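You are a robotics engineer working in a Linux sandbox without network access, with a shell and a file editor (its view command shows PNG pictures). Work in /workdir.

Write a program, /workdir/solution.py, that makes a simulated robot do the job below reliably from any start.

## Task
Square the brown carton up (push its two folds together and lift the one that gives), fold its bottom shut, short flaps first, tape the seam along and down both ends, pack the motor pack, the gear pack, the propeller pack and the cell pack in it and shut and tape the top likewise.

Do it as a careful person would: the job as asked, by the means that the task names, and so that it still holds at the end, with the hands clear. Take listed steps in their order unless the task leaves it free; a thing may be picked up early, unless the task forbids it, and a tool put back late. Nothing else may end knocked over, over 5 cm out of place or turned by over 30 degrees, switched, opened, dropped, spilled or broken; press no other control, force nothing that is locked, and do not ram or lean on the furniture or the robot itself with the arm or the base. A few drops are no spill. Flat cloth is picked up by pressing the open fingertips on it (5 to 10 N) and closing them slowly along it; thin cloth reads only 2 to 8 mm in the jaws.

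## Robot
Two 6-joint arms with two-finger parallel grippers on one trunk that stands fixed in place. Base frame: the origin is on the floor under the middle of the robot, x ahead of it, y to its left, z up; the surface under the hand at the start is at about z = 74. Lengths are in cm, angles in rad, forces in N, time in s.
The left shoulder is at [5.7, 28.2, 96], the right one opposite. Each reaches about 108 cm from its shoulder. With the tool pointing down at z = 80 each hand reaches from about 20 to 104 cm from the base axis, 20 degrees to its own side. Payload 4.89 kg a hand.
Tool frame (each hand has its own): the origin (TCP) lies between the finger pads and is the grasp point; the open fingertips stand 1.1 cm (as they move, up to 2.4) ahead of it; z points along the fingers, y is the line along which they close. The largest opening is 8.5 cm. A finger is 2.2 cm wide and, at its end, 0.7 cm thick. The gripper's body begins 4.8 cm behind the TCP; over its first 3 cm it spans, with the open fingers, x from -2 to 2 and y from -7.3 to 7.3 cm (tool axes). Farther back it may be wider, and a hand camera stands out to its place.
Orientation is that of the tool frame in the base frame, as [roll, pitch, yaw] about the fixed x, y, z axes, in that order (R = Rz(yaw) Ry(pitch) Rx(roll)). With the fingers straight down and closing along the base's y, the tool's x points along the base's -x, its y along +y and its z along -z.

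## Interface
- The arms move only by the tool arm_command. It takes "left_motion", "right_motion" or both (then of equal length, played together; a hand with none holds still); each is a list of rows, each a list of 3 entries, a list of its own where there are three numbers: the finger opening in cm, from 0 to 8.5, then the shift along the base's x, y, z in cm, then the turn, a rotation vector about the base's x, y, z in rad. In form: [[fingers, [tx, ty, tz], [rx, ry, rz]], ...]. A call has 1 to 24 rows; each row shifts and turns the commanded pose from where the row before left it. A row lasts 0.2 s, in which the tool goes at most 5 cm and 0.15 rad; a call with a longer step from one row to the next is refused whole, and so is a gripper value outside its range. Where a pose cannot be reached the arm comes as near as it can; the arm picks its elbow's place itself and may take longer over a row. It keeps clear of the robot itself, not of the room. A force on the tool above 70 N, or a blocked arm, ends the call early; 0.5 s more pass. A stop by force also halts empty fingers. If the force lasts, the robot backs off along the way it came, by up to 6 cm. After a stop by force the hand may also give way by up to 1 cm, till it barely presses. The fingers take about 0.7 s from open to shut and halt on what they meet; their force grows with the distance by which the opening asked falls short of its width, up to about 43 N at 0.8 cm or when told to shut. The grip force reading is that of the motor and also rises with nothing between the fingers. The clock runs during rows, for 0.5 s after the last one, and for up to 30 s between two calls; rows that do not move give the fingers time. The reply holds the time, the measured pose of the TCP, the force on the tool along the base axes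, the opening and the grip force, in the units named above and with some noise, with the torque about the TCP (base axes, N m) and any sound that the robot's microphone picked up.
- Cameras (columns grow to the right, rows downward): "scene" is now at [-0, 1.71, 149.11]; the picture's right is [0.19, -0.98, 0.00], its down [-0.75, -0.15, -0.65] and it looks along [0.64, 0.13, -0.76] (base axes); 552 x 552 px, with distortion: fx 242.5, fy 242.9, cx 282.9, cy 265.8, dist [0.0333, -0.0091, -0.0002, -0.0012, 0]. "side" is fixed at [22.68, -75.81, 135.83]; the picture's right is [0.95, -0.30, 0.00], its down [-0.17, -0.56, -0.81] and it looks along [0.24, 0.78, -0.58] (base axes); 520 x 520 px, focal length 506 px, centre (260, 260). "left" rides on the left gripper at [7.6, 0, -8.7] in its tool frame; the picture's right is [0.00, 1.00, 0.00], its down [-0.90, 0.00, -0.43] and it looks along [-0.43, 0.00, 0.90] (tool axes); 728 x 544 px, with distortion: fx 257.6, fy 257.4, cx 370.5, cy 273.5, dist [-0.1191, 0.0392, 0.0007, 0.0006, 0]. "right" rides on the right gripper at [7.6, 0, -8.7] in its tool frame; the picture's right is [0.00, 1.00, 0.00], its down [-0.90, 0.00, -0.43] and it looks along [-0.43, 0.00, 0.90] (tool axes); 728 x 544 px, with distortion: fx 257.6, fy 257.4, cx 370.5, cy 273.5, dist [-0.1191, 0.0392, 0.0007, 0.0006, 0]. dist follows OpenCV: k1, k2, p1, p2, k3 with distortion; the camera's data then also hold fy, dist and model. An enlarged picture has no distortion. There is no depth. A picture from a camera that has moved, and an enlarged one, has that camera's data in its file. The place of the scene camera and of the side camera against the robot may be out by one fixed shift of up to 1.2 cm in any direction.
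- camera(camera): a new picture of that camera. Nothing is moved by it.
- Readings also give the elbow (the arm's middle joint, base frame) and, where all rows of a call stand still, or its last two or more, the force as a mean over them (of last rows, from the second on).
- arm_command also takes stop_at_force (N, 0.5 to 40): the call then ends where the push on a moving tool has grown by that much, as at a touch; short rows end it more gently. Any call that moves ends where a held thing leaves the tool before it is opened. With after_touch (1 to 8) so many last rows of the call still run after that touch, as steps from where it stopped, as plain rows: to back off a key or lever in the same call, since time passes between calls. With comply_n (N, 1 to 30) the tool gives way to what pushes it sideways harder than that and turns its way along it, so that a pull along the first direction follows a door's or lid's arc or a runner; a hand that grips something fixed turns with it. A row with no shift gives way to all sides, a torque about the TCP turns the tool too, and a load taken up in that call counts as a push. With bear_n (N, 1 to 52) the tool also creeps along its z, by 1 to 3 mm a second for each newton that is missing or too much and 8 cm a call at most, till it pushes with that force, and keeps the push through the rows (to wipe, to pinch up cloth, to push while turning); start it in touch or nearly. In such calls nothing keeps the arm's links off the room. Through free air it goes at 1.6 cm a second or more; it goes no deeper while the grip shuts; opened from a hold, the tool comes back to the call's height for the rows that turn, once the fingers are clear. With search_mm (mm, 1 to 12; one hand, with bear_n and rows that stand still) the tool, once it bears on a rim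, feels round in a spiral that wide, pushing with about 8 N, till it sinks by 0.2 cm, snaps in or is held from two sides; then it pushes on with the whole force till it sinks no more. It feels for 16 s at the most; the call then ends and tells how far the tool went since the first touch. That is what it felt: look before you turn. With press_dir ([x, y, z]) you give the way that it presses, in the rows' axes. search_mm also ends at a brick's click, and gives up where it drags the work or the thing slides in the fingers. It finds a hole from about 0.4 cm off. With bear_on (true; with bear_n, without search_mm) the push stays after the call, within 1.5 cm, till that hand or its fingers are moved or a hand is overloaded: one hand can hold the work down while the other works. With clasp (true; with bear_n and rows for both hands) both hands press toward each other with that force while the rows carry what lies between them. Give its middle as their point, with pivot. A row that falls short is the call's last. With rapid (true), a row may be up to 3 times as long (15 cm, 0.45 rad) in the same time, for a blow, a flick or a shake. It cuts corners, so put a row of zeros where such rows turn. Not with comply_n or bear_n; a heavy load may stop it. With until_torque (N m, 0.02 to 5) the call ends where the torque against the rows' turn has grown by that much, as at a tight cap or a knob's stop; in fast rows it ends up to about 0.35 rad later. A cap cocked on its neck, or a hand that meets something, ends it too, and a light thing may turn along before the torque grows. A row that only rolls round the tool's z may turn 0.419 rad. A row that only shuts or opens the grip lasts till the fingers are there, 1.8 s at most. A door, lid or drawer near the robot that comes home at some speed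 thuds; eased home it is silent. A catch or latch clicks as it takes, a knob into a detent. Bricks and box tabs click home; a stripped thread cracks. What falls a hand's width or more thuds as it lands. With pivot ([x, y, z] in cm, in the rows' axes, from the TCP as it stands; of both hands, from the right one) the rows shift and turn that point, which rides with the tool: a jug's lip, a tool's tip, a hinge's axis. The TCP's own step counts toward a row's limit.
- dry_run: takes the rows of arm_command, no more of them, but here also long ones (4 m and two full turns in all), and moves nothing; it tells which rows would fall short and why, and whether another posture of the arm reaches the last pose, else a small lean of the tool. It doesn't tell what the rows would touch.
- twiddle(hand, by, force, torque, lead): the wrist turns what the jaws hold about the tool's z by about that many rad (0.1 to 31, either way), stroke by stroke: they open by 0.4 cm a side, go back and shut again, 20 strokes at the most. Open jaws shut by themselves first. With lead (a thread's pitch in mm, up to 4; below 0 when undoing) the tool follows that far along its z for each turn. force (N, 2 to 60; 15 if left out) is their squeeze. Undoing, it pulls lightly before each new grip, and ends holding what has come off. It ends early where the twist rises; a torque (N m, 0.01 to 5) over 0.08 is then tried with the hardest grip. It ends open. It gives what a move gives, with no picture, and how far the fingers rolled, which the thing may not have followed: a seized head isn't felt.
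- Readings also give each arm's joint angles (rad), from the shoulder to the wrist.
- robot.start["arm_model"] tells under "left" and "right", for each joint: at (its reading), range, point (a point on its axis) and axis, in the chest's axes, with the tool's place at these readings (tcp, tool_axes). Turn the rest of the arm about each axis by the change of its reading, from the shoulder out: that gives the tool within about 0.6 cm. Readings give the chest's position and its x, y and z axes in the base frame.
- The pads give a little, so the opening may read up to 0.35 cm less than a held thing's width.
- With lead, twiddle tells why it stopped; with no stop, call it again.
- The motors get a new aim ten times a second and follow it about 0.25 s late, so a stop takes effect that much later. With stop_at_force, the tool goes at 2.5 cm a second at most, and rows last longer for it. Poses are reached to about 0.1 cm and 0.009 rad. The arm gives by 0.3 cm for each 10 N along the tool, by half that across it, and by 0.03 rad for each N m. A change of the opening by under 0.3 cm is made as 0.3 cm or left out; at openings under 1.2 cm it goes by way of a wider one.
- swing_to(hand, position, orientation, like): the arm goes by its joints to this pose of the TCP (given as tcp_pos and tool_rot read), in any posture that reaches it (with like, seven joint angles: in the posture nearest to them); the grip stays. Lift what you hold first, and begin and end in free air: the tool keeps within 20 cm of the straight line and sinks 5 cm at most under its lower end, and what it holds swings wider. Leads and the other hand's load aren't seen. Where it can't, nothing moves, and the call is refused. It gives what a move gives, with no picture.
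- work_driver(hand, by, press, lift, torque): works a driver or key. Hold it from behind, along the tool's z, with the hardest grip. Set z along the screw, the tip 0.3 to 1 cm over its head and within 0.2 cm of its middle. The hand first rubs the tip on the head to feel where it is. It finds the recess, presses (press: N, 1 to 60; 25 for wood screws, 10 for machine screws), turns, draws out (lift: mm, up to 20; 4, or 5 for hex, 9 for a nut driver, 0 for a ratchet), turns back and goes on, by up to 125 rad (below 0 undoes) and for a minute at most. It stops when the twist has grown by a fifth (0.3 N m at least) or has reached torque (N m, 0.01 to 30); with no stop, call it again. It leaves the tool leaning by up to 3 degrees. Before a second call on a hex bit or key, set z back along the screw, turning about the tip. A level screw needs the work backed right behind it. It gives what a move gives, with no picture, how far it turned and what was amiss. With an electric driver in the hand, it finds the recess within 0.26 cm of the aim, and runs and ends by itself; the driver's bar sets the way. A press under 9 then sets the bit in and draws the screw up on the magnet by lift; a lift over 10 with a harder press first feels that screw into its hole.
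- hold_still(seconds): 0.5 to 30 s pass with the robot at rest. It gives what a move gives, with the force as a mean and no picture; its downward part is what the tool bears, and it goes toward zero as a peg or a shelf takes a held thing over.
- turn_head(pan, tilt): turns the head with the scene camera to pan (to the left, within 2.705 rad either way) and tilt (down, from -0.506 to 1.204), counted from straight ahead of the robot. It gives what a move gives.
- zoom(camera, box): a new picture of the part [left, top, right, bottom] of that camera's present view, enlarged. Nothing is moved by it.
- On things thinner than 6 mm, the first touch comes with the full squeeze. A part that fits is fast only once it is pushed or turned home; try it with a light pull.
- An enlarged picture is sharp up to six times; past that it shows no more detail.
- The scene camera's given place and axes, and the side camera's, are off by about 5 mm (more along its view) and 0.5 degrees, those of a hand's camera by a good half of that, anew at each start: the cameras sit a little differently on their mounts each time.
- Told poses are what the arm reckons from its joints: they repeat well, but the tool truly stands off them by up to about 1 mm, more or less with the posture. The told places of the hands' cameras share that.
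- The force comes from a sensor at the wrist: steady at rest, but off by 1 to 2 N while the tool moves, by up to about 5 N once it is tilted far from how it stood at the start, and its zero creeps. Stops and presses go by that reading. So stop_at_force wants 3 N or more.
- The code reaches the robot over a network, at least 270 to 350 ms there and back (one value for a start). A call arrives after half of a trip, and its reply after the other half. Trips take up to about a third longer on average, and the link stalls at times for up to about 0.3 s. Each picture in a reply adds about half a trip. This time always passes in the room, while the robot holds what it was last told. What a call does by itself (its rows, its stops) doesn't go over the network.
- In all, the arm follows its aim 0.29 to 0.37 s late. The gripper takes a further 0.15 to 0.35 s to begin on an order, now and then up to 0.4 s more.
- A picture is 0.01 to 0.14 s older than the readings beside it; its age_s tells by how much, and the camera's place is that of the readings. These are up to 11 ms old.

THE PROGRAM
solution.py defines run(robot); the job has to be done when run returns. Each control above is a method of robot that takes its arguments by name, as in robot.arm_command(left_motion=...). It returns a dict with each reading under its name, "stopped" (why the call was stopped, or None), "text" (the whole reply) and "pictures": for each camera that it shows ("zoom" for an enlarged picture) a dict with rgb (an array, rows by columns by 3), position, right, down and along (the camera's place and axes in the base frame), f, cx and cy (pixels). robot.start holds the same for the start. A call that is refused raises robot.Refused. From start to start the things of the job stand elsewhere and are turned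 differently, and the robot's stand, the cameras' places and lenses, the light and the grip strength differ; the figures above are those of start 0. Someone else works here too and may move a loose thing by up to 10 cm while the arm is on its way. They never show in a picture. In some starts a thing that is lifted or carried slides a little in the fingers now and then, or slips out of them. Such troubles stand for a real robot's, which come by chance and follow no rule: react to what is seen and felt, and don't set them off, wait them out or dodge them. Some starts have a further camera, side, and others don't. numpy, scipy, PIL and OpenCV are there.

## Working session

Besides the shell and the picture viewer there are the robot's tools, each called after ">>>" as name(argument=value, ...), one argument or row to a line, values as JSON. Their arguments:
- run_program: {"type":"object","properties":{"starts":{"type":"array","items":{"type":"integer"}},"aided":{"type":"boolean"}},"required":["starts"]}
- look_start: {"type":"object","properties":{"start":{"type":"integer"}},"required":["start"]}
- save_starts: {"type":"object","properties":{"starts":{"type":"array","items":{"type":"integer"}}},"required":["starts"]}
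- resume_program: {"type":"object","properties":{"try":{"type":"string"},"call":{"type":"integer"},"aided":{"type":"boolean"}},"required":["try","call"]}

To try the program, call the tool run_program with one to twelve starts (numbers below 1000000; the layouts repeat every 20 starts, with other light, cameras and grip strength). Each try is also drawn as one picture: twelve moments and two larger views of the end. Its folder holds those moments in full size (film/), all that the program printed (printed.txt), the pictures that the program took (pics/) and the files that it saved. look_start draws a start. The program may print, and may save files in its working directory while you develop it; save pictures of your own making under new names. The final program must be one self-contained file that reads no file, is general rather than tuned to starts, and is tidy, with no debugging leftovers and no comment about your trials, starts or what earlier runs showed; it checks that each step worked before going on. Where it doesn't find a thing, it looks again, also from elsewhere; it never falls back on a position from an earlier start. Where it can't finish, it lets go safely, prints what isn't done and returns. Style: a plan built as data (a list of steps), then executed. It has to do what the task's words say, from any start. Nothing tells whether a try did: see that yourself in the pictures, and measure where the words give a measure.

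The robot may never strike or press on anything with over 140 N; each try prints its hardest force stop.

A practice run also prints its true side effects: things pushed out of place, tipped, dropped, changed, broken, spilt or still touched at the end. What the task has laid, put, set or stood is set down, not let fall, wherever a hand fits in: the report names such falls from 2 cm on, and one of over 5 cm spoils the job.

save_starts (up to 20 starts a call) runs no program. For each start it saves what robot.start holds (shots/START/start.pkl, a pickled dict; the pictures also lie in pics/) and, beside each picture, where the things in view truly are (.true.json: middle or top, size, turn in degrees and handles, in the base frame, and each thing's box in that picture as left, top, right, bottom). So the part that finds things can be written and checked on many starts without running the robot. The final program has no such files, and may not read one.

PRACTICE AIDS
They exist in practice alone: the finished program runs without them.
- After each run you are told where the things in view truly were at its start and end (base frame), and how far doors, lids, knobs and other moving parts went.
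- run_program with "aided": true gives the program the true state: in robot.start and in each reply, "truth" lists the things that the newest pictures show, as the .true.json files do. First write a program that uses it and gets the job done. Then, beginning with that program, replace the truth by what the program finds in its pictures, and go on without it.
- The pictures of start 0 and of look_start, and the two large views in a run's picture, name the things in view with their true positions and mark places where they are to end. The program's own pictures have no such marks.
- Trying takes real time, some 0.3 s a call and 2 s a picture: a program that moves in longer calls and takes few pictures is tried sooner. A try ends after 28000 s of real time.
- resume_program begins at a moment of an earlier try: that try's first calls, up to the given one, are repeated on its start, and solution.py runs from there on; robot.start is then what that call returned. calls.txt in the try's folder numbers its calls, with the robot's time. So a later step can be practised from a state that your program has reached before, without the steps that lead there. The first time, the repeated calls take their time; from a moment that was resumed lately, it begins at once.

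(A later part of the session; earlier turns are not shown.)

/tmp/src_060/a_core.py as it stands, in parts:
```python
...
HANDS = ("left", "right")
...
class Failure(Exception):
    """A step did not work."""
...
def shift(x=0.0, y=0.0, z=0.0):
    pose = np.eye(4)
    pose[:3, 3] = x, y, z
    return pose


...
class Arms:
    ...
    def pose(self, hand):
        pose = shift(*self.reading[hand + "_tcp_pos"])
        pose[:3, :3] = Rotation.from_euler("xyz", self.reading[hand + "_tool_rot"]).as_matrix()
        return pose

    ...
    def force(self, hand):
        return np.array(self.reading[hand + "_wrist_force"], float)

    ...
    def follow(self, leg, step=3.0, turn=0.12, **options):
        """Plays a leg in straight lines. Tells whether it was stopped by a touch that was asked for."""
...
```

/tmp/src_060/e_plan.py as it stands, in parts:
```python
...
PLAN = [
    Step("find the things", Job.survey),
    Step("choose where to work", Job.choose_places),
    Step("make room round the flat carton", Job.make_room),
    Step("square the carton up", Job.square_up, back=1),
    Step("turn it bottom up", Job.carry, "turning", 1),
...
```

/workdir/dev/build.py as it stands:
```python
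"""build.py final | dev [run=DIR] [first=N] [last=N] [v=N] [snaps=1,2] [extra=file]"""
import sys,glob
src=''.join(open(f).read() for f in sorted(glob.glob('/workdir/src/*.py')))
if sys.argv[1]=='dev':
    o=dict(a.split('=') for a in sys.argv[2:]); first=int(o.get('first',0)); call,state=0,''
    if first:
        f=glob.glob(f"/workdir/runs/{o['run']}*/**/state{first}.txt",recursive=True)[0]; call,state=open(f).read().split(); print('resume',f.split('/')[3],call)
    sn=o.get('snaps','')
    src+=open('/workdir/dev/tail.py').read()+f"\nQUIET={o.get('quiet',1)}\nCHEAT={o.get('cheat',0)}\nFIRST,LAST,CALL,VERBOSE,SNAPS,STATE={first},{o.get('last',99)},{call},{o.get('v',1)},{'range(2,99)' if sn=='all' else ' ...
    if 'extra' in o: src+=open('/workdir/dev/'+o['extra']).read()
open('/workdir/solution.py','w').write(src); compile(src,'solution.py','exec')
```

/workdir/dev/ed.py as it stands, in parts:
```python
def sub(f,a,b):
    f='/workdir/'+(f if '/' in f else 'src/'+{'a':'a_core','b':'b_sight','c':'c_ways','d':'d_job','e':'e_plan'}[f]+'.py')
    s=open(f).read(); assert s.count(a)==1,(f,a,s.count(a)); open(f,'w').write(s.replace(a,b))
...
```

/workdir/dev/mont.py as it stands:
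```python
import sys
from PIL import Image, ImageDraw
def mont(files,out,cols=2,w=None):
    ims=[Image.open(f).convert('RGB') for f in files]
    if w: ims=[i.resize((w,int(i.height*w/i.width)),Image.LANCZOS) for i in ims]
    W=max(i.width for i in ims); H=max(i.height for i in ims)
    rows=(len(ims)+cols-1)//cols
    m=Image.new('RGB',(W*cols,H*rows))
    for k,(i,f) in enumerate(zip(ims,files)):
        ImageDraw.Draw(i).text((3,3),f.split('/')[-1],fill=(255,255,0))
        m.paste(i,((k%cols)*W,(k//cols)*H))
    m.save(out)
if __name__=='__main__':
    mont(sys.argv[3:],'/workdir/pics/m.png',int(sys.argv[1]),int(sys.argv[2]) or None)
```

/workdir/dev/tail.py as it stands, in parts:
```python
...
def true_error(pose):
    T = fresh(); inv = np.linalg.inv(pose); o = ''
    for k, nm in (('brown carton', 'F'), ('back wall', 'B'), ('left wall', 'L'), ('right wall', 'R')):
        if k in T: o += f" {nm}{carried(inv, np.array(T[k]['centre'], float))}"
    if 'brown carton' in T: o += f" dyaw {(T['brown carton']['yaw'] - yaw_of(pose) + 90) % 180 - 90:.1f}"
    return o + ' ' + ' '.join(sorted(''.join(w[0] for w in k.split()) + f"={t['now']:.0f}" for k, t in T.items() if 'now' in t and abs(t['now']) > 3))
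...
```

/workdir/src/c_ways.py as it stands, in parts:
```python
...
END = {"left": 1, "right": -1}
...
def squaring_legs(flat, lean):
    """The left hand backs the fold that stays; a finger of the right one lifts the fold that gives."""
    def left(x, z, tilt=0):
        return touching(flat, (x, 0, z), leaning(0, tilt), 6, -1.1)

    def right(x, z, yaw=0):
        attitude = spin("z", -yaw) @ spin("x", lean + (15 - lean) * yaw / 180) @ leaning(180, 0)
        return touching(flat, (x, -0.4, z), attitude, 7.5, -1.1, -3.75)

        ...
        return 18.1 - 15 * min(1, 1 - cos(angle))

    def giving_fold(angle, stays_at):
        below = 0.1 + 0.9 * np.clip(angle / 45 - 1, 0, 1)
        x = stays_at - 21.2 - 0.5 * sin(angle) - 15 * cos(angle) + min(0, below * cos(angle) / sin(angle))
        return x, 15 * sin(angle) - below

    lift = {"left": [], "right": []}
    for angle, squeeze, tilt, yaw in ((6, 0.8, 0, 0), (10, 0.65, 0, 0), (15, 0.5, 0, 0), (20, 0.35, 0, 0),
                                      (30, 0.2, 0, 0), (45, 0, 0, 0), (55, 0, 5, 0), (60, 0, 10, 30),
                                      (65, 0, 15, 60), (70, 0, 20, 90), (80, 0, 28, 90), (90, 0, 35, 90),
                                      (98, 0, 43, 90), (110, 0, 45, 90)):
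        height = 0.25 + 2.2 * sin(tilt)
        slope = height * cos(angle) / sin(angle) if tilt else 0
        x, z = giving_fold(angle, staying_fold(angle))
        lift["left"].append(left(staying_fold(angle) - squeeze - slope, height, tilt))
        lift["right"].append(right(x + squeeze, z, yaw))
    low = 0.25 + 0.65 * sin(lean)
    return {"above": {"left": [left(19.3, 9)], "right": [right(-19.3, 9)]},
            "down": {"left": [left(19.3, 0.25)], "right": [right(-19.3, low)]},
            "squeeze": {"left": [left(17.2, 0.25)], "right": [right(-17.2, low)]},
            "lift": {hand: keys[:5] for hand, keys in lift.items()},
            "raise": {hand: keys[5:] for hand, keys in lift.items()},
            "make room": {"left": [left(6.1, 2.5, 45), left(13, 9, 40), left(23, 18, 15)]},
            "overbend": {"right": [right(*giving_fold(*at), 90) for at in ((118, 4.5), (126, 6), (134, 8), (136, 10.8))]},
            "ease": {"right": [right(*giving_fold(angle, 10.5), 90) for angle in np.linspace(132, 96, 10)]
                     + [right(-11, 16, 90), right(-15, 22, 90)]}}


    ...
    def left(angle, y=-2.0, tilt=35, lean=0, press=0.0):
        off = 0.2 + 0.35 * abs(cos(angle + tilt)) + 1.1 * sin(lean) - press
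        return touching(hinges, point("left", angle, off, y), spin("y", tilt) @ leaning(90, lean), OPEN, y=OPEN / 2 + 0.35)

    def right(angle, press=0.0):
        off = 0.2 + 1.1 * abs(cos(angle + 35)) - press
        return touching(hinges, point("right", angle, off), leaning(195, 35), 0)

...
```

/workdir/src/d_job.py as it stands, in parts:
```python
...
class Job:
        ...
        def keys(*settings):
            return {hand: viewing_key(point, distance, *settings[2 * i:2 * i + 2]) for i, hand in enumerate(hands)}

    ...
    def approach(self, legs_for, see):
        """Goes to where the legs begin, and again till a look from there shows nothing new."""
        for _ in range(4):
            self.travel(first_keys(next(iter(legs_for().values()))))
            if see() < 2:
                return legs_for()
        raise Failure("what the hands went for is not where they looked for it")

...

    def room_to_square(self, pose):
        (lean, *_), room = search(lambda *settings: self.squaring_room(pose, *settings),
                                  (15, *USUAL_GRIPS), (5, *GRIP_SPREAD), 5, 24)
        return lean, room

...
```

>>> run_program(
  starts=[72,66,60],
  aided=true,
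)

```text
start 72: the program ran to its end; ended at 68 s after 19 calls; force stops 0; side effects: none; picture: runs/064_start72/film.png
truly, at the start (base frame, cm): brown carton middle [55.5, -28.3, 74.2], turned -111.0 degrees; motor pack middle [59.5, -0.8, 75.9], turned 92.0 degrees; brown carton inside top [51.8, -26.9, 81.8], turned -111.0 degrees; gear pack middle [68.5, -0.4, 75.7], turned 92.0 degrees; propeller pack middle [59.1, 11.2, 75.6], turned 92.0 degrees; cell pack middle [68.1, 11.6, 76.0], turned 92.0 degrees; brown carton back wall middle [50.1, -42.3, 75.1], turned to 178.0 degrees (shut 90.0, open 0.0); brown carton back top flap middle [57.9, -45.3, 75.1], turned to 0.0 degrees (shut 90.0, open 0.0); brown carton back bottom flap middle [42.3, -39.2, 75.1], turned to 0.0 degrees (shut 90.0, open 0.0); brown carton front top flap middle [63.3, -31.3, 74.2], turned to 0.0 degrees (shut 90.0, open 0.0); brown carton left wall middle [56.6, -25.5, 74.8], turned to 2.0 degrees (shut 90.0, open 0.0); brown carton left top flap middle [64.0, -28.4, 74.8], turned to 0.0 degrees (shut 90.0, open 0.0); brown carton front bottom flap middle [47.7, -25.3, 74.2], turned to 0.0 degrees (shut 90.0, open 0.0); brown carton left bottom flap middle [49.1, -22.6, 74.8], turned to 0.0 degrees (shut 90.0, open 0.0); packing tray middle [63.8, 5.4, 74.7], turned 2.0 degrees; blue tape gun middle [54.1, -65.2, 76.9], turned 4.0 degrees
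truly, at the end (base frame, cm): brown carton middle [53.0, -35.0, 74.2], turned -111.0 degrees; motor pack middle [59.5, -0.8, 75.9], turned 92.0 degrees; brown carton inside top [49.3, -33.6, 81.8], turned -111.0 degrees; gear pack middle [68.5, -0.4, 75.7], turned 92.0 degrees; propeller pack middle [59.1, 11.2, 75.6], turned 92.0 degrees; cell pack middle [68.1, 11.6, 76.0], turned 92.0 degrees; brown carton back wall middle [52.0, -37.4, 89.3], turned to 100.1 degrees (shut 90.0, open 0.0); brown carton back bottom flap middle [44.2, -34.4, 89.3], turned to 0.0 degrees (shut 90.0, open 0.0); brown carton back top flap middle [59.8, -40.5, 89.3], turned to 0.0 degrees (shut 90.0, open 0.0); brown carton right wall middle [48.6, -46.2, 81.7], turned to 79.9 degrees (shut 90.0, open 0.0); brown carton right bottom flap middle [41.2, -43.3, 81.7], turned to -0.0 degrees (shut 90.0, open 0.0); brown carton left wall middle [56.4, -26.3, 81.8], turned to 79.9 degrees (shut 90.0, open 0.0); brown carton right top flap middle [56.1, -49.1, 81.7], turned to -0.0 degrees (shut 90.0, open 0.0); brown carton left bottom flap middle [49.0, -23.4, 81.8], turned to 0.0 degrees (shut 90.0, open 0.0); brown carton left top flap middle [63.9, -29.2, 81.8], turned to 0.0 degrees (shut 90.0, open 0.0); packing tray middle [63.8, 5.4, 74.7], turned 2.0 degrees
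truly, parts that move: brown carton back wall turns from 90 (shut) to 0 (open) degrees: 178 at the start, 45 to 178 on the way, 100.1 at the end; brown carton back top flap turns from 90 (shut) to 0 (open) degrees: 0 at the start, 0 to 0 on the way, 0 at the end; brown carton back bottom flap turns from 90 (shut) to 0 (open) degrees: 0 at the start, 0 to 0 on the way, 0 at the end; brown carton front top flap turns from 90 (shut) to 0 (open) degrees: 0 at the start, 0 to 0.2 on the way, 0.2 at the end; brown carton left wall turns from 90 (shut) to 0 (open) degrees: 2 at the start, 2 to 135 on the way, 79.9 at the end; brown carton left top flap turns from 90 (shut) to 0 (open) degrees: 0 at the start, 0 to 0 on the way, 0 at the end; brown carton front bottom flap turns from 90 (shut) to 0 (open) degrees: 0 at the start, 0 to 0.1 on the way, 0.1 at the end; brown carton left bottom flap turns from 90 (shut) to 0 (open) degrees: 0 at the start, 0 to 0 on the way, 0 at the end
1.9 at 18
#2 make room round the flat carton @6 8s
#3 square the carton up @6 8s
  7 37s travel:414 r23 L[0.6 -0.1 0.0]w6.03 R[-0.5 0.2 -0.3]w7.52
  9 carton None,0 moved [0.6 -0.1 -0.1] fit 0.33 err [-0.2 0.6 -0.1] bw=178
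  10 41s square_up:above r1 L[-0.0 -0.4 -0.3]w6.03 R[-0.5 0.5 -0.4]w7.52
  11 42s square_up:down r4 L[0.3 -0.1 0.0]w6.03 R[-0.7 0.4 -0.5]w7.52
  12 44s square_up:squeeze r5 L[20.8 0.6 1.9]w6.03 R[-20.4 -0.5 -0.7]w7.52
  13 48s square_up:lift r14 L[7.3 -0.2 0.7]w6.03 R[-6.0 -0.1 -0.9]w7.52
  14 54s square_up:raise r24 L[3.6 -0.7 -4.6]w6.03 R[-1.7 1.1 3.5]w7.69
  15 56s square_up:raise r5 L[1.9 -0.4 -1.5]w6.03 R[-1.8 0.6 0.4]w7.56 STOP row 4 (right hand): the held thing left the tool;
  16 57s square_up:raise r2 L[1.9 0.1 -2.6]w6.03 R[-1.9 0.7 0.4]w7.56
  17 60s square_up:make room r8 L[0.1 -0.4 -0.7]w6.03 r[-1.0 0.7 0.5]
  18 63s square_up:overbend r12 l[0.1 -0.4 -0.8] R[-3.4 1.8 5.0]w7.60
  19 68s square_up:ease r20 l[0.0 -0.3 -0.5] R[0.2 0.3 -0.9]w7.52
END @19 68s

start 66: the program ran to its end; ended at 113 s after 40 calls; force stops 1, the hardest at 84 N; side effects: none; picture: runs/064_start66/film.png
truly, at the start (base frame, cm): brown carton middle [60.8, -29.5, 74.2], turned -101.0 degrees; motor pack middle [65.4, 11.2, 75.9], turned -82.0 degrees; brown carton inside top [56.9, -28.7, 81.8], turned -101.0 degrees; gear pack middle [56.5, 9.9, 75.7], turned -82.0 degrees; propeller pack middle [67.1, -0.6, 75.6], turned -82.0 degrees; cell pack middle [58.2, -1.9, 76.0], turned -82.0 degrees; brown carton back wall middle [58.0, -44.2, 75.1], turned to 178.0 degrees (shut 90.0, open 0.0); brown carton back bottom flap middle [49.8, -42.7, 75.1], turned to 0.0 degrees (shut 90.0, open 0.0); brown carton right wall middle [57.5, -47.2, 74.4], turned to 2.0 degrees (shut 90.0, open 0.0); packing tray middle [61.8, 4.6, 74.7], turned -172.0 degrees; brown carton right bottom flap middle [49.6, -45.7, 74.4], turned to -0.0 degrees (shut 90.0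, open 0.0); brown carton back top flap middle [66.3, -45.7, 75.1], turned to 0.0 degrees (shut 90.0, open 0.0); brown carton right top flap middle [65.3, -48.6, 74.4], turned to -0.0 degrees (shut 90.0, open 0.0); brown carton front bottom flap middle [52.5, -27.9, 74.2], turned to 0.0 degrees (shut 90.0, open 0.0); brown carton left wall middle [61.3, -26.5, 74.8], turned to 2.0 degrees (shut 90.0, open 0.0); brown carton left bottom flap middle [53.5, -25.0, 74.8], turned to 0.0 degrees (shut 90.0, open 0.0)
truly, at the end (base frame, cm): brown carton middle [58.6, -43.0, 74.2], turned -102.0 degrees; motor pack middle [65.4, 11.2, 75.9], turned -82.0 degrees; brown carton inside top [54.7, -42.1, 81.8], turned -102.0 degrees; gear pack middle [56.5, 9.9, 75.7], turned -82.0 degrees; propeller pack middle [67.1, -0.6, 75.6], turned -82.0 degrees; cell pack middle [58.2, -1.9, 76.0], turned -82.0 degrees; brown carton back wall middle [58.0, -45.7, 89.3], turned to 100.8 degrees (shut 90.0, open 0.0); brown carton back bottom flap middle [49.8, -43.9, 89.3], turned to 0.4 degrees (shut 90.0, open 0.0); brown carton back top flap middle [66.2, -47.5, 89.3], turned to 0.2 degrees (shut 90.0, open 0.0); brown carton right wall middle [56.0, -54.8, 81.7], turned to 79.2 degrees (shut 90.0, open 0.0); brown carton right bottom flap middle [48.2, -53.1, 81.7], turned to -0.0 degrees (shut 90.0, open 0.0); brown carton right top flap middle [63.9, -56.5, 81.7], turned to 0.1 degrees (shut 90.0, open 0.0); brown carton left wall middle [60.6, -33.9, 81.8], turned to 79.2 degrees (shut 90.0, open 0.0); brown carton left top flap middle [68.4, -35.6, 81.8], turned to 0.3 degrees (shut 90.0, open 0.0); brown carton left bottom flap middle [52.7, -32.2, 81.8], turned to 0.4 degrees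 (shut 90.0, open 0.0); blue tape gun middle [64.1, -68.9, 76.9], turned -16.0 degrees
truly, parts that move: brown carton back wall turns from 90 (shut) to 0 (open) degrees: 178 at the start, 45 to 178 on the way, 100.8 at the end; brown carton back bottom flap turns from 90 (shut) to 0 (open) degrees: 0 at the start, 0 to 0.4 on the way, 0.4 at the end; brown carton right wall turns from 90 (shut) to 0 (open) degrees: 2 at the start, 2 to 135 on the way, 79.2 at the end; brown carton right bottom flap turns from 90 (shut) to 0 (open) degrees: -0 at the start, -0 to -0 on the way, -0 at the end; brown carton back top flap turns from 90 (shut) to 0 (open) degrees: 0 at the start, 0 to 0.2 on the way, 0.2 at the end; brown carton right top flap turns from 90 (shut) to 0 (open) degrees: -0 at the start, -0 to 0.1 on the way, 0.1 at the end; brown carton front bottom flap turns from 90 (shut) to 0 (open) degrees: 0 at the start, 0 to 0.1 on the way, 0.1 at the end; brown carton left wall turns from 90 (shut) to 0 (open) degrees: 2 at the start, 2 to 135 on the way, 79.2 at the end
None,0 moved [-6.7 -0.2 1.1] fit 0.27 err [0.0 -0.1 1.3] bw=178
  28 81s travel:414 r9 L[-0.2 -0.6 0.4]w6.01 R[-0.4 -0.2 -1.0]w7.52
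  30 carton None,0 moved [-0.1 -0.1 -3.4] fit 0.34 err [-0.0 -0.2 -2.0] bw=178
  31 85s square_up:above r1 L[0.2 -0.1 0.5]w6.01 R[-0.6 0.2 -0.8]w7.52
  32 87s square_up:down r4 L[0.1 -0.3 0.6]w6.01 R[-0.3 0.0 -0.4]w7.52
  33 89s square_up:squeeze r5 L[22.2 -0.1 3.9]w6.04 R[-20.7 1.8 -1.4]w7.52
  34 93s square_up:lift r14 L[6.5 -0.9 0.5]w6.04 R[-5.8 0.9 -0.4]w7.52
  35 98s square_up:raise r24 L[1.2 -1.5 -3.0]w6.01 R[-2.0 0.4 0.9]w7.69
  36 100s square_up:raise r5 L[-0.9 -1.5 -0.3]w6.01 R[-1.6 -0.2 -0.5]w7.56 STOP row 5 (right hand): the held thing left the tool;
  37 102s square_up:raise r1 L[-0.4 -1.8 -0.5]w6.01 R[-1.4 0.0 -0.6]w7.56
  38 104s square_up:make room r8 L[-0.8 -0.4 0.2]w6.01 r[-0.6 -0.0 0.6]
  39 108s square_up:overbend r12 l[-0.6 -0.3 0.2] R[-3.1 0.6 3.7]w7.59
  40 113s square_up:ease r20 l[-0.5 -0.2 0.1] R[-0.2 -0.2 -1.2]w7.52
END @40 113s

start 60: the program ran to its end; ended at 104 s after 35 calls; force stops 0; side effects: none; picture: runs/064_start60/film.png
truly, at the start (base frame, cm): brown carton middle [42.0, -12.7, 74.2], turned -119.0 degrees; motor pack middle [53.4, 13.5, 75.9], turned 118.0 degrees; brown carton inside top [38.5, -10.8, 81.8], turned -119.0 degrees; gear pack middle [61.4, 17.7, 75.7], turned 118.0 degrees; propeller pack middle [47.8, 24.2, 75.6], turned 118.0 degrees; cell pack middle [55.8, 28.3, 76.0], turned 118.0 degrees; carton leaflet middle [76.3, -17.7, 87.3], turned -92.0 degrees; packing tray middle [54.6, 20.9, 74.7], turned 28.0 degrees; blue tape gun middle [44.4, -49.2, 76.9], turned -9.0 degrees; brown carton front top flap middle [49.3, -16.7, 74.2], turned to 0.0 degrees (shut 90.0, open 0.0); brown carton left top flap middle [50.4, -13.9, 74.8], turned to 0.0 degrees (shut 90.0, open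 0.0); brown carton back top flap middle [42.1, -29.8, 75.1], turned to 0.0 degrees (shut 90.0, open 0.0); brown carton left wall middle [43.5, -10.0, 74.8], turned to 2.0 degrees (shut 90.0, open 0.0)
truly, at the end (base frame, cm): brown carton middle [46.1, -17.7, 74.2], turned -90.0 degrees; motor pack middle [53.4, 13.5, 75.9], turned 118.0 degrees; brown carton inside top [42.1, -17.7, 81.8], turned -90.0 degrees; gear pack middle [61.4, 17.7, 75.7], turned 118.0 degrees; propeller pack middle [47.8, 24.2, 75.6], turned 118.0 degrees; cell pack middle [55.8, 28.3, 76.0], turned 118.0 degrees; brown carton back wall middle [46.1, -20.7, 89.2], turned to 101.6 degrees (shut 90.0, open 0.0); brown carton back bottom flap middle [37.7, -20.8, 89.2], turned to 0.0 degrees (shut 90.0, open 0.0); brown carton back top flap middle [54.5, -20.6, 89.2], turned to 0.0 degrees (shut 90.0, open 0.0); brown carton right wall middle [46.2, -29.9, 81.7], turned to 78.4 degrees (shut 90.0, open 0.0); brown carton right bottom flap middle [38.2, -30.0, 81.7], turned to 0.0 degrees (shut 90.0, open 0.0); brown carton left wall middle [46.0, -8.5, 81.8], turned to 78.4 degrees (shut 90.0, open 0.0); brown carton right top flap middle [54.2, -29.8, 81.7], turned to -0.0 degrees (shut 90.0, open 0.0); brown carton left bottom flap middle [38.0, -8.6, 81.8], turned to 0.0 degrees (shut 90.0, open 0.0); brown carton left top flap middle [54.0, -8.5, 81.8], turned to 0.0 degrees (shut 90.0, open 0.0); packing tray middle [54.6, 20.9, 74.7], turned 28.0 degrees
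truly, parts that move: brown carton front top flap turns from 90 (shut) to 0 (open) degrees: 0 at the start, 0 to 0.3 on the way, 0.3 at the end; brown carton left top flap turns from 90 (shut) to 0 (open) degrees: 0 at the start, 0 to 0 on the way, 0 at the end; brown carton back top flap turns from 90 (shut) to 0 (open) degrees: 0 at the start, 0 to 0 on the way, 0 at the end; brown carton left wall turns from 90 (shut) to 0 (open) degrees: 2 at the start, 2 to 135 on the way, 78.4 at the end; brown carton back wall turns from 90 (shut) to 0 (open) degrees: 178 at the start, 45 to 178 on the way, 101.6 at the end; brown carton right wall turns from 90 (shut) to 0 (open) degrees: 2 at the start, 2 to 135 on the way, 78.4 at the end; brown carton back bottom flap turns from 90 (shut) to 0 (open) degrees: 0 at the start, 0 to 0 on the way, 0 at the end; brown carton left bottom flap turns from 90 (shut) to 0 (open) degrees: 0 at the start, 0 to 0 on the way, 0 at the end
ravel:414 r9 L[-0.1 0.0 0.7]w8.51 R[0.2 1.2 0.0]w8.51
  23 carton None,0 moved [-0.8 2.1 -11.2] fit 0.31 err [-0.2 -0.1 -0.1] bw=178
  23 carton None,0 moved [-0.8 2.1 -11.1] fit 0.31 err [-0.2 -0.1 -0.1] bw=178
  24 73s travel:414 r8 L[-1.0 -0.2 0.6]w6.03 R[-0.1 0.3 -0.1]w7.51
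  26 carton None,0 moved [-0.1 0.0 -0.1] fit 0.35 err [-0.3 -0.1 -0.3] bw=178
  27 77s square_up:above r1 L[-0.7 0.0 0.3]w6.03 R[-0.1 0.1 0.4]w7.51
  28 79s square_up:down r4 L[-0.2 0.1 0.0]w6.03 R[-0.3 -0.2 -0.5]w7.51
  29 81s square_up:squeeze r5 L[24.2 1.7 4.5]w6.03 R[-25.2 0.3 1.0]w7.51
  30 85s square_up:lift r14 L[6.1 0.1 0.7]w6.03 R[-5.5 0.2 0.5]w7.51
  31 91s square_up:raise r24 L[1.1 -0.5 0.9]w6.03 R[-1.9 0.6 0.7]w7.55
  32 93s square_up:raise r5 L[-0.8 -0.5 0.1]w6.03 R[-1.3 1.0 1.0]w7.55
  33 95s square_up:make room r8 L[-0.8 -0.1 0.8]w6.03 r[-0.5 0.7 1.2]
  34 99s square_up:overbend r12 l[-0.6 0.4 0.7] R[-2.2 1.8 5.1]w7.58
  35 104s square_up:ease r20 l[-0.9 0.0 0.7] R[0.6 0.4 0.0]w7.51
END @35 104s
```

```bash
cd /workdir; sed -n 7,24p runs/064_start66/printed.txt | cut -c1-220; ls runs/064_start66/pics | grep png; ls runs/064_start66/film; grep -h "square_up:\(squeeze\|lift\|raise\)" runs/0[45]*/printed.txt | cut -c1-120 | head -40
```

```text
  6 survey flat [59.5 -37.2 78.8] fit 0.37
  6 survey tray [64.3 4.5 7.9] fit 0.48
  6 survey tray [61.4 4.7 8.4] fit 0.40
  6 survey leaflet [89.7 -23.6 -8.4] fit 0.44
  6 survey leaflet [85.5 -24.1 -6.8] fit 0.50
  6 survey tape gun [58.0 -69.6 -15.5] fit 0.58
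  6 survey tape gun [54.6 -68.0 -15.7] fit 0.55
  6 survey tape gun [37.6 -10.9 0.1] fit 0.44
#1 choose where to work @6 7s
  search choose_places [ 54. -27.  47.  31.   1.  -6.] room 2.1 at 0
  search choose_places [ 55. -30.  51.  26.   0. -12.] room 2.2 at 5
  search choose_places [ 59. -32.  85.  33. -15.  31.   9.  31. -10.  31.   2.] room 2.7 at 18
#2 make room round the flat carton @6 7s
#3 square the carton up @6 7s
  7 36s travel:414 r24 L[0.5 0.1 0.7]w6.04 R[-0.5 0.9 0.0]w7.52
  8 38s travel:414 r1 L[0.6 0.0 0.7]w6.04 R[-0.2 -0.0 -0.6]w7.52
  10 carton None,0 moved [0.5 -0.0 1.5] fit 0.34 err [0.1 -0.2 1.3] bw=178
  11 41s square_up:above r1 L[0.1 -0.9 0.2]w6.04 R[-0.6 0.3 -0.8]w7.52
000_left.png
000_right.png
000_scene.png
000_side.png
005_scene.png
006_left.png
007_right.png
011_left.png
012_right.png
021_scene.png
022_zoom.png
030_left.png
031_right.png
034_left.png
035_right.png
038_left.png
039_right.png
00_0s.png
01_8s.png
02_36s.png
03_49s.png
04_54s.png
05_61s.png
06_68s.png
07_81s.png
08_87s.png
09_98s.png
10_105s.png
11_113s.png
  36 86s square_up:raise r5 L[1.3 -1.3 -2.3]w6.00 R[-2.1 0.6 0.3]w7.52 STOP row 5 (right hand): the held thing left the 
  31 76s square_up:raise r5 L[1.3 -0.3 -1.6]w6.05 R[-2.3 -1.1 0.1]w7.56 STOP row 5 (right hand): the held thing left the
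  17 51s square_up:raise r5 L[0.3 0.2 -1.5]w6.04 R[-0.7 1.1 1.3]w7.57 STOP row 5 (right hand): the held thing left the t
  28 76s square_up:raise r5 L[0.1 -1.2 -1.9]w5.95 R[-1.0 0.6 0.6]w7.49 STOP row 5 (right hand): the held thing left the 
  15 49s square_up:raise r5 L[1.4 -0.2 0.2]w6.05 R[-0.9 0.3 1.3]w7.56 STOP row 5 (right hand): the held thing left the t
  28 76s square_up:raise r5 L[-1.0 1.5 -2.2]w6.05 R[-1.8 -0.8 -0.5]w7.56 STOP row 5 (right hand): the held thing left th
  15 52s square_up:raise r5 L[1.2 -1.2 -3.4]w6.03 R[-1.3 -1.0 1.0]w7.56 STOP row 5 (right hand): the held thing left the
  15 49s square_up:raise r5 L[2.3 0.8 0.1]w6.05 R[-1.9 0.4 1.0]w7.56 STOP row 4 (right hand): the held thing left the to
  15 48s square_up:raise r5 L[0.5 1.0 -2.6]w6.04 R[-2.1 0.3 0.4]w7.56 STOP row 5 (right hand): the held thing left the t
  15 50s square_up:raise r5 L[0.1 -0.4 -0.8]w6.05 R[-1.7 0.6 0.7]w7.56 STOP row 5 (right hand): the held thing left the 
  15 50s square_up:raise r5 L[1.0 -0.7 -0.5]w6.04 R[-1.0 -0.3 -0.1]w7.57 STOP row 5 (right hand): the held thing left th
  15 50s square_up:raise r5 L[-1.3 -1.2 -1.3]w6.04 R[-1.6 0.3 -0.1]w7.56 STOP row 5 (right hand): the held thing left th
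```

```bash
cd /workdir; sed -n 25,38p runs/064_start66/printed.txt | cut -c1-220; python3 dev/mont.py 3 600 runs/064_start66/film/03_49s.png runs/064_start66/film/04_54s.png runs/064_start66/pics/022_zoom.png
```

```text
  12 43s square_up:down r4 L[0.0 0.0 0.6]w6.04 R[-0.3 0.8 -0.1]w7.52
  13 45s square_up:squeeze r5 L[18.8 2.6 4.9]w6.07 R[-18.5 -1.1 -1.0]w7.56
  14 49s square_up:lift r14 L[15.8 1.1 2.1]w6.04 R[-13.2 -0.9 0.8]w7.56
  15 54s square_up:raise r24 L[1.7 0.7 3.4]w6.04 R[-8.3 0.4 3.8]w7.92 STOP row 24 (left hand): the force on the tool passed 
  17 snap F[-0.98 -0.28  6.4 ] B[-13.18  -0.14  15.1 ] L[ 1.98 -0.38  5.3 ] R[-16.03  -0.12  16.2 ] dyaw -1.3 bw=178
Could not square the carton up: a move was stopped in row 24 (left hand): the force on the tool passed its limit at 84 N (the readings are from after the stop); the commanded pose is now the measured one.
  18 57s withdraw:1586 r1 L[4.8 -1.1 -3.8]w7.56 r[-6.1 0.2 2.9]
  19 59s withdraw:1586 r1 l[2.8 -0.7 -2.1] R[-3.2 -0.3 0.9]w8.55
  20 61s withdraw:1587 r7 L[-0.6 -0.9 -0.1]w7.59 R[0.2 -0.1 -1.1]w8.51
#2 make room round the flat carton @20 61s
#3 square the carton up @20 61s
  21 68s travel:414 r24 L[-0.2 0.2 0.6]w6.01 R[-0.1 0.7 -0.2]w7.52
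  22 70s travel:414 r1 L[0.2 0.0 -0.1]w6.01 R[-0.2 0.2 -0.6]w7.52
  24 carton None,0 moved [-6.6 2.8 -2.6] fit 0.31 err [0.1 2.9 -2.4] bw=178
```

View /workdir/pics/m.png

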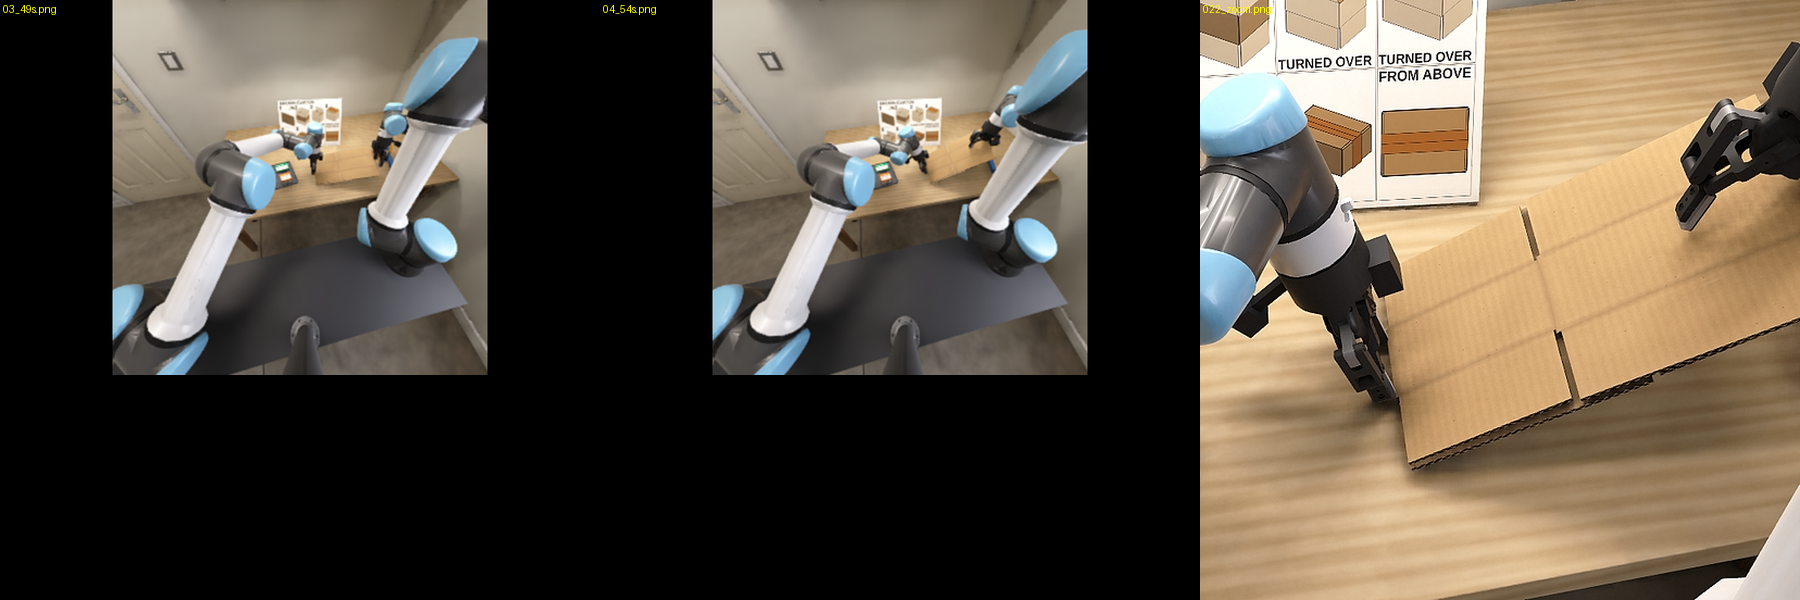

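```bash
cd /workdir; cat > dev/x21.py <<'E'

def square_up(self):
    arms = self.arms
    def legs_for():
        lean, room = self.room_to_square(self.carton.pose)
        return squaring_legs(self.carton.pose, lean)
    legs = self.approach(legs_for, self.see_carton)
    for name, step in (("above", 3), ("down", 2.5), ("squeeze", 0.5)):
        arms.follow(legs[name], step)
    along = self.carton.pose[:3, 0]
    for i in range(8):
        arms.follow({h: [(shift(*(-END[h] * 0.15 * along)) @ arms.keys[h][0], arms.keys[h][1])] for h in HANDS})
        self.robot.camera(camera='left'); print(true_error(self.carton.pose))
        if arms.force('left') @ along > 44: break
PLAN[3].action = square_up
E
python3 dev/build.py dev last=4 v=2 extra=x21.py
```

```text
(no output)
```

>>> run_program(
  starts=[66],
  aided=true,
)

```text
start 66: the program ran to its end; ended at 47 s after 25 calls; force stops 0; side effects: kit carton is still touched; kit carton right is still touched; kit carton back is still touched; kit carton left is still touched; picture: runs/065_start66/film.png
truly, at the start (base frame, cm): brown carton middle [60.8, -29.5, 74.2], turned -101.0 degrees; motor pack middle [65.4, 11.2, 75.9], turned -82.0 degrees; brown carton inside top [56.9, -28.7, 81.8], turned -101.0 degrees; gear pack middle [56.5, 9.9, 75.7], turned -82.0 degrees; propeller pack middle [67.1, -0.6, 75.6], turned -82.0 degrees; cell pack middle [58.2, -1.9, 76.0], turned -82.0 degrees; brown carton back wall middle [58.0, -44.2, 75.1], turned to 178.0 degrees (shut 90.0, open 0.0); brown carton back bottom flap middle [49.8, -42.7, 75.1], turned to 0.0 degrees (shut 90.0, open 0.0); brown carton right wall middle [57.5, -47.2, 74.4], turned to 2.0 degrees (shut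 90.0, open 0.0); packing tray middle [61.8, 4.6, 74.7], turned -172.0 degrees; brown carton right bottom flap middle [49.6, -45.7, 74.4], turned to -0.0 degrees (shut 90.0, open 0.0); brown carton back top flap middle [66.3, -45.7, 75.1], turned to 0.0 degrees (shut 90.0, open 0.0); brown carton right top flap middle [65.3, -48.6, 74.4], turned to -0.0 degrees (shut 90.0, open 0.0); brown carton front bottom flap middle [52.5, -27.9, 74.2], turned to 0.0 degrees (shut 90.0, open 0.0); brown carton left wall middle [61.3, -26.5, 74.8], turned to 2.0 degrees (shut 90.0, open 0.0); brown carton left bottom flap middle [53.5, -25.0, 74.8], turned to 0.0 degrees (shut 90.0, open 0.0)
truly, at the end (base frame, cm): brown carton middle [60.9, -29.5, 74.2], turned -100.0 degrees; motor pack middle [65.4, 11.2, 75.9], turned -82.0 degrees; brown carton inside top [57.0, -28.8, 81.8], turned -100.0 degrees; gear pack middle [56.5, 9.9, 75.7], turned -82.0 degrees; propeller pack middle [67.1, -0.6, 75.6], turned -82.0 degrees; cell pack middle [58.2, -1.9, 76.0], turned -82.0 degrees; brown carton left wall middle [61.4, -26.5, 74.9], turned to 2.7 degrees (shut 90.0, open 0.0); brown carton right wall middle [57.7, -47.2, 74.5], turned to 2.7 degrees (shut 90.0, open 0.0); brown carton right bottom flap middle [49.8, -45.8, 74.5], turned to -0.0 degrees (shut 90.0, open 0.0); brown carton left bottom flap middle [53.6, -25.1, 74.9], turned to 0.0 degrees (shut 90.0, open 0.0); brown carton back wall middle [58.2, -44.2, 75.3], turned to 177.3 degrees (shut 90.0, open 0.0); brown carton left top flap middle [69.3, -27.9, 74.9], turned to 0.0 degrees (shut 90.0, open 0.0); brown carton back bottom flap middle [50.0, -42.7, 75.3], turned to 0.0 degrees (shut 90.0, open 0.0); brown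 carton right top flap middle [65.6, -48.6, 74.5], turned to -0.0 degrees (shut 90.0, open 0.0); brown carton front bottom flap middle [52.7, -28.0, 74.2], turned to 0.0 degrees (shut 90.0, open 0.0); brown carton front top flap middle [69.2, -31.0, 74.2], turned to 0.0 degrees (shut 90.0, open 0.0)
truly, parts that move: brown carton back wall turns from 90 (shut) to 0 (open) degrees: 178 at the start, 177.3 to 178 on the way, 177.3 at the end; brown carton back bottom flap turns from 90 (shut) to 0 (open) degrees: 0 at the start, 0 to 0 on the way, 0 at the end; brown carton right wall turns from 90 (shut) to 0 (open) degrees: 2 at the start, 2 to 2.7 on the way, 2.7 at the end; brown carton right bottom flap turns from 90 (shut) to 0 (open) degrees: -0 at the start, -0 to -0 on the way, -0 at the end; brown carton back top flap turns from 90 (shut) to 0 (open) degrees: 0 at the start, 0 to 0 on the way, 0 at the end; brown carton right top flap turns from 90 (shut) to 0 (open) degrees: -0 at the start, -0 to -0 on the way, -0 at the end; brown carton front bottom flap turns from 90 (shut) to 0 (open) degrees: 0 at the start, 0 to 0 on the way, 0 at the end; brown carton left wall turns from 90 (shut) to 0 (open) degrees: 2 at the start, 2 to 2.7 on the way, 2.7 at the end
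  0.2 ] B[-7.54  0.19  1.2 ] L[10.45 -0.    0.9 ] R[-10.59   0.27   0.5 ] dyaw -0.4 bw=178
  16 40s square_up:squeeze r1 L[28.5 1.6 4.7]w6.07 R[-27.3 -1.4 -0.4]w7.56
 F[ 7.41 -0.01  0.2 ] B[-7.54  0.19  1.2 ] L[10.45 -0.    0.9 ] R[-10.59   0.27   0.5 ] dyaw -0.4 bw=178
  18 41s square_up:squeeze r1 L[31.5 2.3 5.7]w6.07 R[-32.3 -1.5 0.0]w7.56
 F[ 7.41 -0.01  0.2 ] B[-7.54  0.19  1.3 ] L[10.45 -0.    0.9 ] R[-10.58   0.18   0.5 ] dyaw -0.4 bw=177
  20 43s square_up:squeeze r1 L[36.8 2.8 5.5]w6.07 R[-35.8 -1.5 0.2]w7.56
 F[ 7.41 -0.01  0.2 ] B[-7.54  0.19  1.2 ] L[10.45 -0.    0.9 ] R[-10.58   0.18   0.5 ] dyaw -0.4 bw=177
  22 45s square_up:squeeze r1 L[39.7 3.7 5.8]w6.07 R[-38.9 -2.0 0.1]w7.56
 F[ 7.41 -0.01  0.2 ] B[-7.54  0.19  1.2 ] L[10.45 -0.    0.9 ] R[-10.58   0.18   0.5 ] dyaw -0.4 bw=177
  24 46s square_up:squeeze r1 L[44.7 4.3 6.7]w6.07 R[-42.4 -1.5 0.1]w7.59
 F[ 7.41 -0.01  0.2 ] B[-7.54  0.19  1.3 ] L[10.45 -0.    0.9 ] R[-10.58   0.18   0.5 ] dyaw -0.4 bw=177
END @25 46s
```

```bash
cd /workdir; tail -n +22 runs/065_start66/printed.txt | cut -c1-160
```

```text
  8 29s travel:414 r1 L[0.5 -0.0 0.6]w6.04 R[-0.6 0.4 -0.3]w7.52
  10 carton None,0 moved [0.5 -0.1 1.3] fit 0.34 err [0.1 -0.3 1.4] bw=178
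  11 33s square_up:above r1 L[0.1 -0.6 0.4]w6.04 R[-0.4 0.6 -0.7]w7.52
  12 35s square_up:down r4 L[0.5 -0.7 0.7]w6.04 R[-0.8 0.6 -0.3]w7.52
  13 37s square_up:squeeze r5 L[21.4 2.7 4.0]w6.07 R[-20.7 -1.1 -0.6]w7.56
  14 38s square_up:squeeze r1 L[25.6 3.2 4.7]w6.07 R[-24.6 -1.5 -0.4]w7.56
 F[ 7.41 -0.01  0.2 ] B[-7.54  0.19  1.2 ] L[10.45 -0.    0.9 ] R[-10.59   0.27   0.5 ] dyaw -0.4 bw=178
  16 40s square_up:squeeze r1 L[28.5 1.6 4.7]w6.07 R[-27.3 -1.4 -0.4]w7.56
 F[ 7.41 -0.01  0.2 ] B[-7.54  0.19  1.2 ] L[10.45 -0.    0.9 ] R[-10.59   0.27   0.5 ] dyaw -0.4 bw=178
  18 41s square_up:squeeze r1 L[31.5 2.3 5.7]w6.07 R[-32.3 -1.5 0.0]w7.56
 F[ 7.41 -0.01  0.2 ] B[-7.54  0.19  1.3 ] L[10.45 -0.    0.9 ] R[-10.58   0.18   0.5 ] dyaw -0.4 bw=177
  20 43s square_up:squeeze r1 L[36.8 2.8 5.5]w6.07 R[-35.8 -1.5 0.2]w7.56
 F[ 7.41 -0.01  0.2 ] B[-7.54  0.19  1.2 ] L[10.45 -0.    0.9 ] R[-10.58   0.18   0.5 ] dyaw -0.4 bw=177
  22 45s square_up:squeeze r1 L[39.7 3.7 5.8]w6.07 R[-38.9 -2.0 0.1]w7.56
 F[ 7.41 -0.01  0.2 ] B[-7.54  0.19  1.2 ] L[10.45 -0.    0.9 ] R[-10.58   0.18   0.5 ] dyaw -0.4 bw=177
  24 46s square_up:squeeze r1 L[44.7 4.3 6.7]w6.07 R[-42.4 -1.5 0.1]w7.59
 F[ 7.41 -0.01  0.2 ] B[-7.54  0.19  1.3 ] L[10.45 -0.    0.9 ] R[-10.58   0.18   0.5 ] dyaw -0.4 bw=177
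END @25 46s
                                                                                                                                                                
```

```bash
cd /workdir; cat dev/ed.py; cat > /tmp/e.py <<'E'
exec(open('/workdir/dev/ed.py').read())
sub('c',"((6, 0.8, 0, 0), (10, 0.65, 0, 0), (15, 0.5, 0, 0), (20, 0.35, 0, 0),","((6, 1.2, 0, 0), (10, 1.0, 0, 0), (15, 0.75, 0, 0), (20, 0.45, 0, 0),")
sub('c','"squeeze": {"left": [left(17.2, 0.25)], "right": [right(-17.2, low)]},','"squeeze": {"left": [left(16.8, 0.25)], "right": [right(-16.8, low)]},')
sub('d','''        legs = self.approach(legs_for, self.see_carton)
        for name, step in (("above", 3), ("down", 2.5), ("squeeze", 0.5), ("lift", 0.6), ("raise", 1.3),
                           ("make room", 4), ("overbend", 1.5), ("ease", 1.2)):
            self.arms.follow(legs[name], step)
''','''        arms, legs = self.arms, self.approach(legs_for, self.see_carton)
        arms.follow(legs["above"])
        arms.follow(legs["down"], 2.5)
        free = {hand: arms.force(hand) for hand in HANDS}
        arms.follow(legs["squeeze"], 0.5)
        if self.squeeze(free) < 12:
            raise Failure("the hands found no folds between them")
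        arms.follow(legs["lift"], 0.6)
        if self.squeeze(free) > 11:
            arms.follow({hand: legs["lift"][hand][::-1] + legs["down"][hand] for hand in HANDS}, 0.8)
            raise Failure("the fold did not give")
        for name, step in (("raise", 1.3), ("make room", 4), ("overbend", 1.5), ("ease", 1.2)):
            arms.follow(legs[name], step)
''')
sub('d','''        along = self.carton.pose[:3, 0]
        squeeze = min(END[hand] * (arms.force(hand) - free[hand]) @ along for hand in HANDS)
        if squeeze < 3:
''','''        if self.squeeze(free) < 3:
''')
sub('d','''    def room_to_square(self, pose):''','''    def squeeze(self, free):
        """With what force the hands push the carton's ends together, given what they read when free."""
        return min(END[hand] * (self.arms.force(hand) - free[hand]) @ self.carton.pose[:3, 0] for hand in HANDS)

    def room_to_square(self, pose):''')
E
python3 /tmp/e.py; python3 dev/build.py dev last=4 v=2
```

```text
def sub(f,a,b):
    f='/workdir/'+(f if '/' in f else 'src/'+{'a':'a_core','b':'b_sight','c':'c_ways','d':'d_job','e':'e_plan'}[f]+'.py')
    s=open(f).read(); assert s.count(a)==1,(f,a,s.count(a)); open(f,'w').write(s.replace(a,b))
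def between(f,a,z,b):
    f='/workdir/'+(f if '/' in f else 'src/'+{'a':'a_core','b':'b_sight','c':'c_ways','d':'d_job','e':'e_plan'}[f]+'.py')
    s=open(f).read(); assert s.count(a)==1,(f,a,s.count(a)); i=s.index(a); j=len(s) if z is None else s.index(z,i+1); open(f,'w').write(s[:i]+b+s[j:])
```

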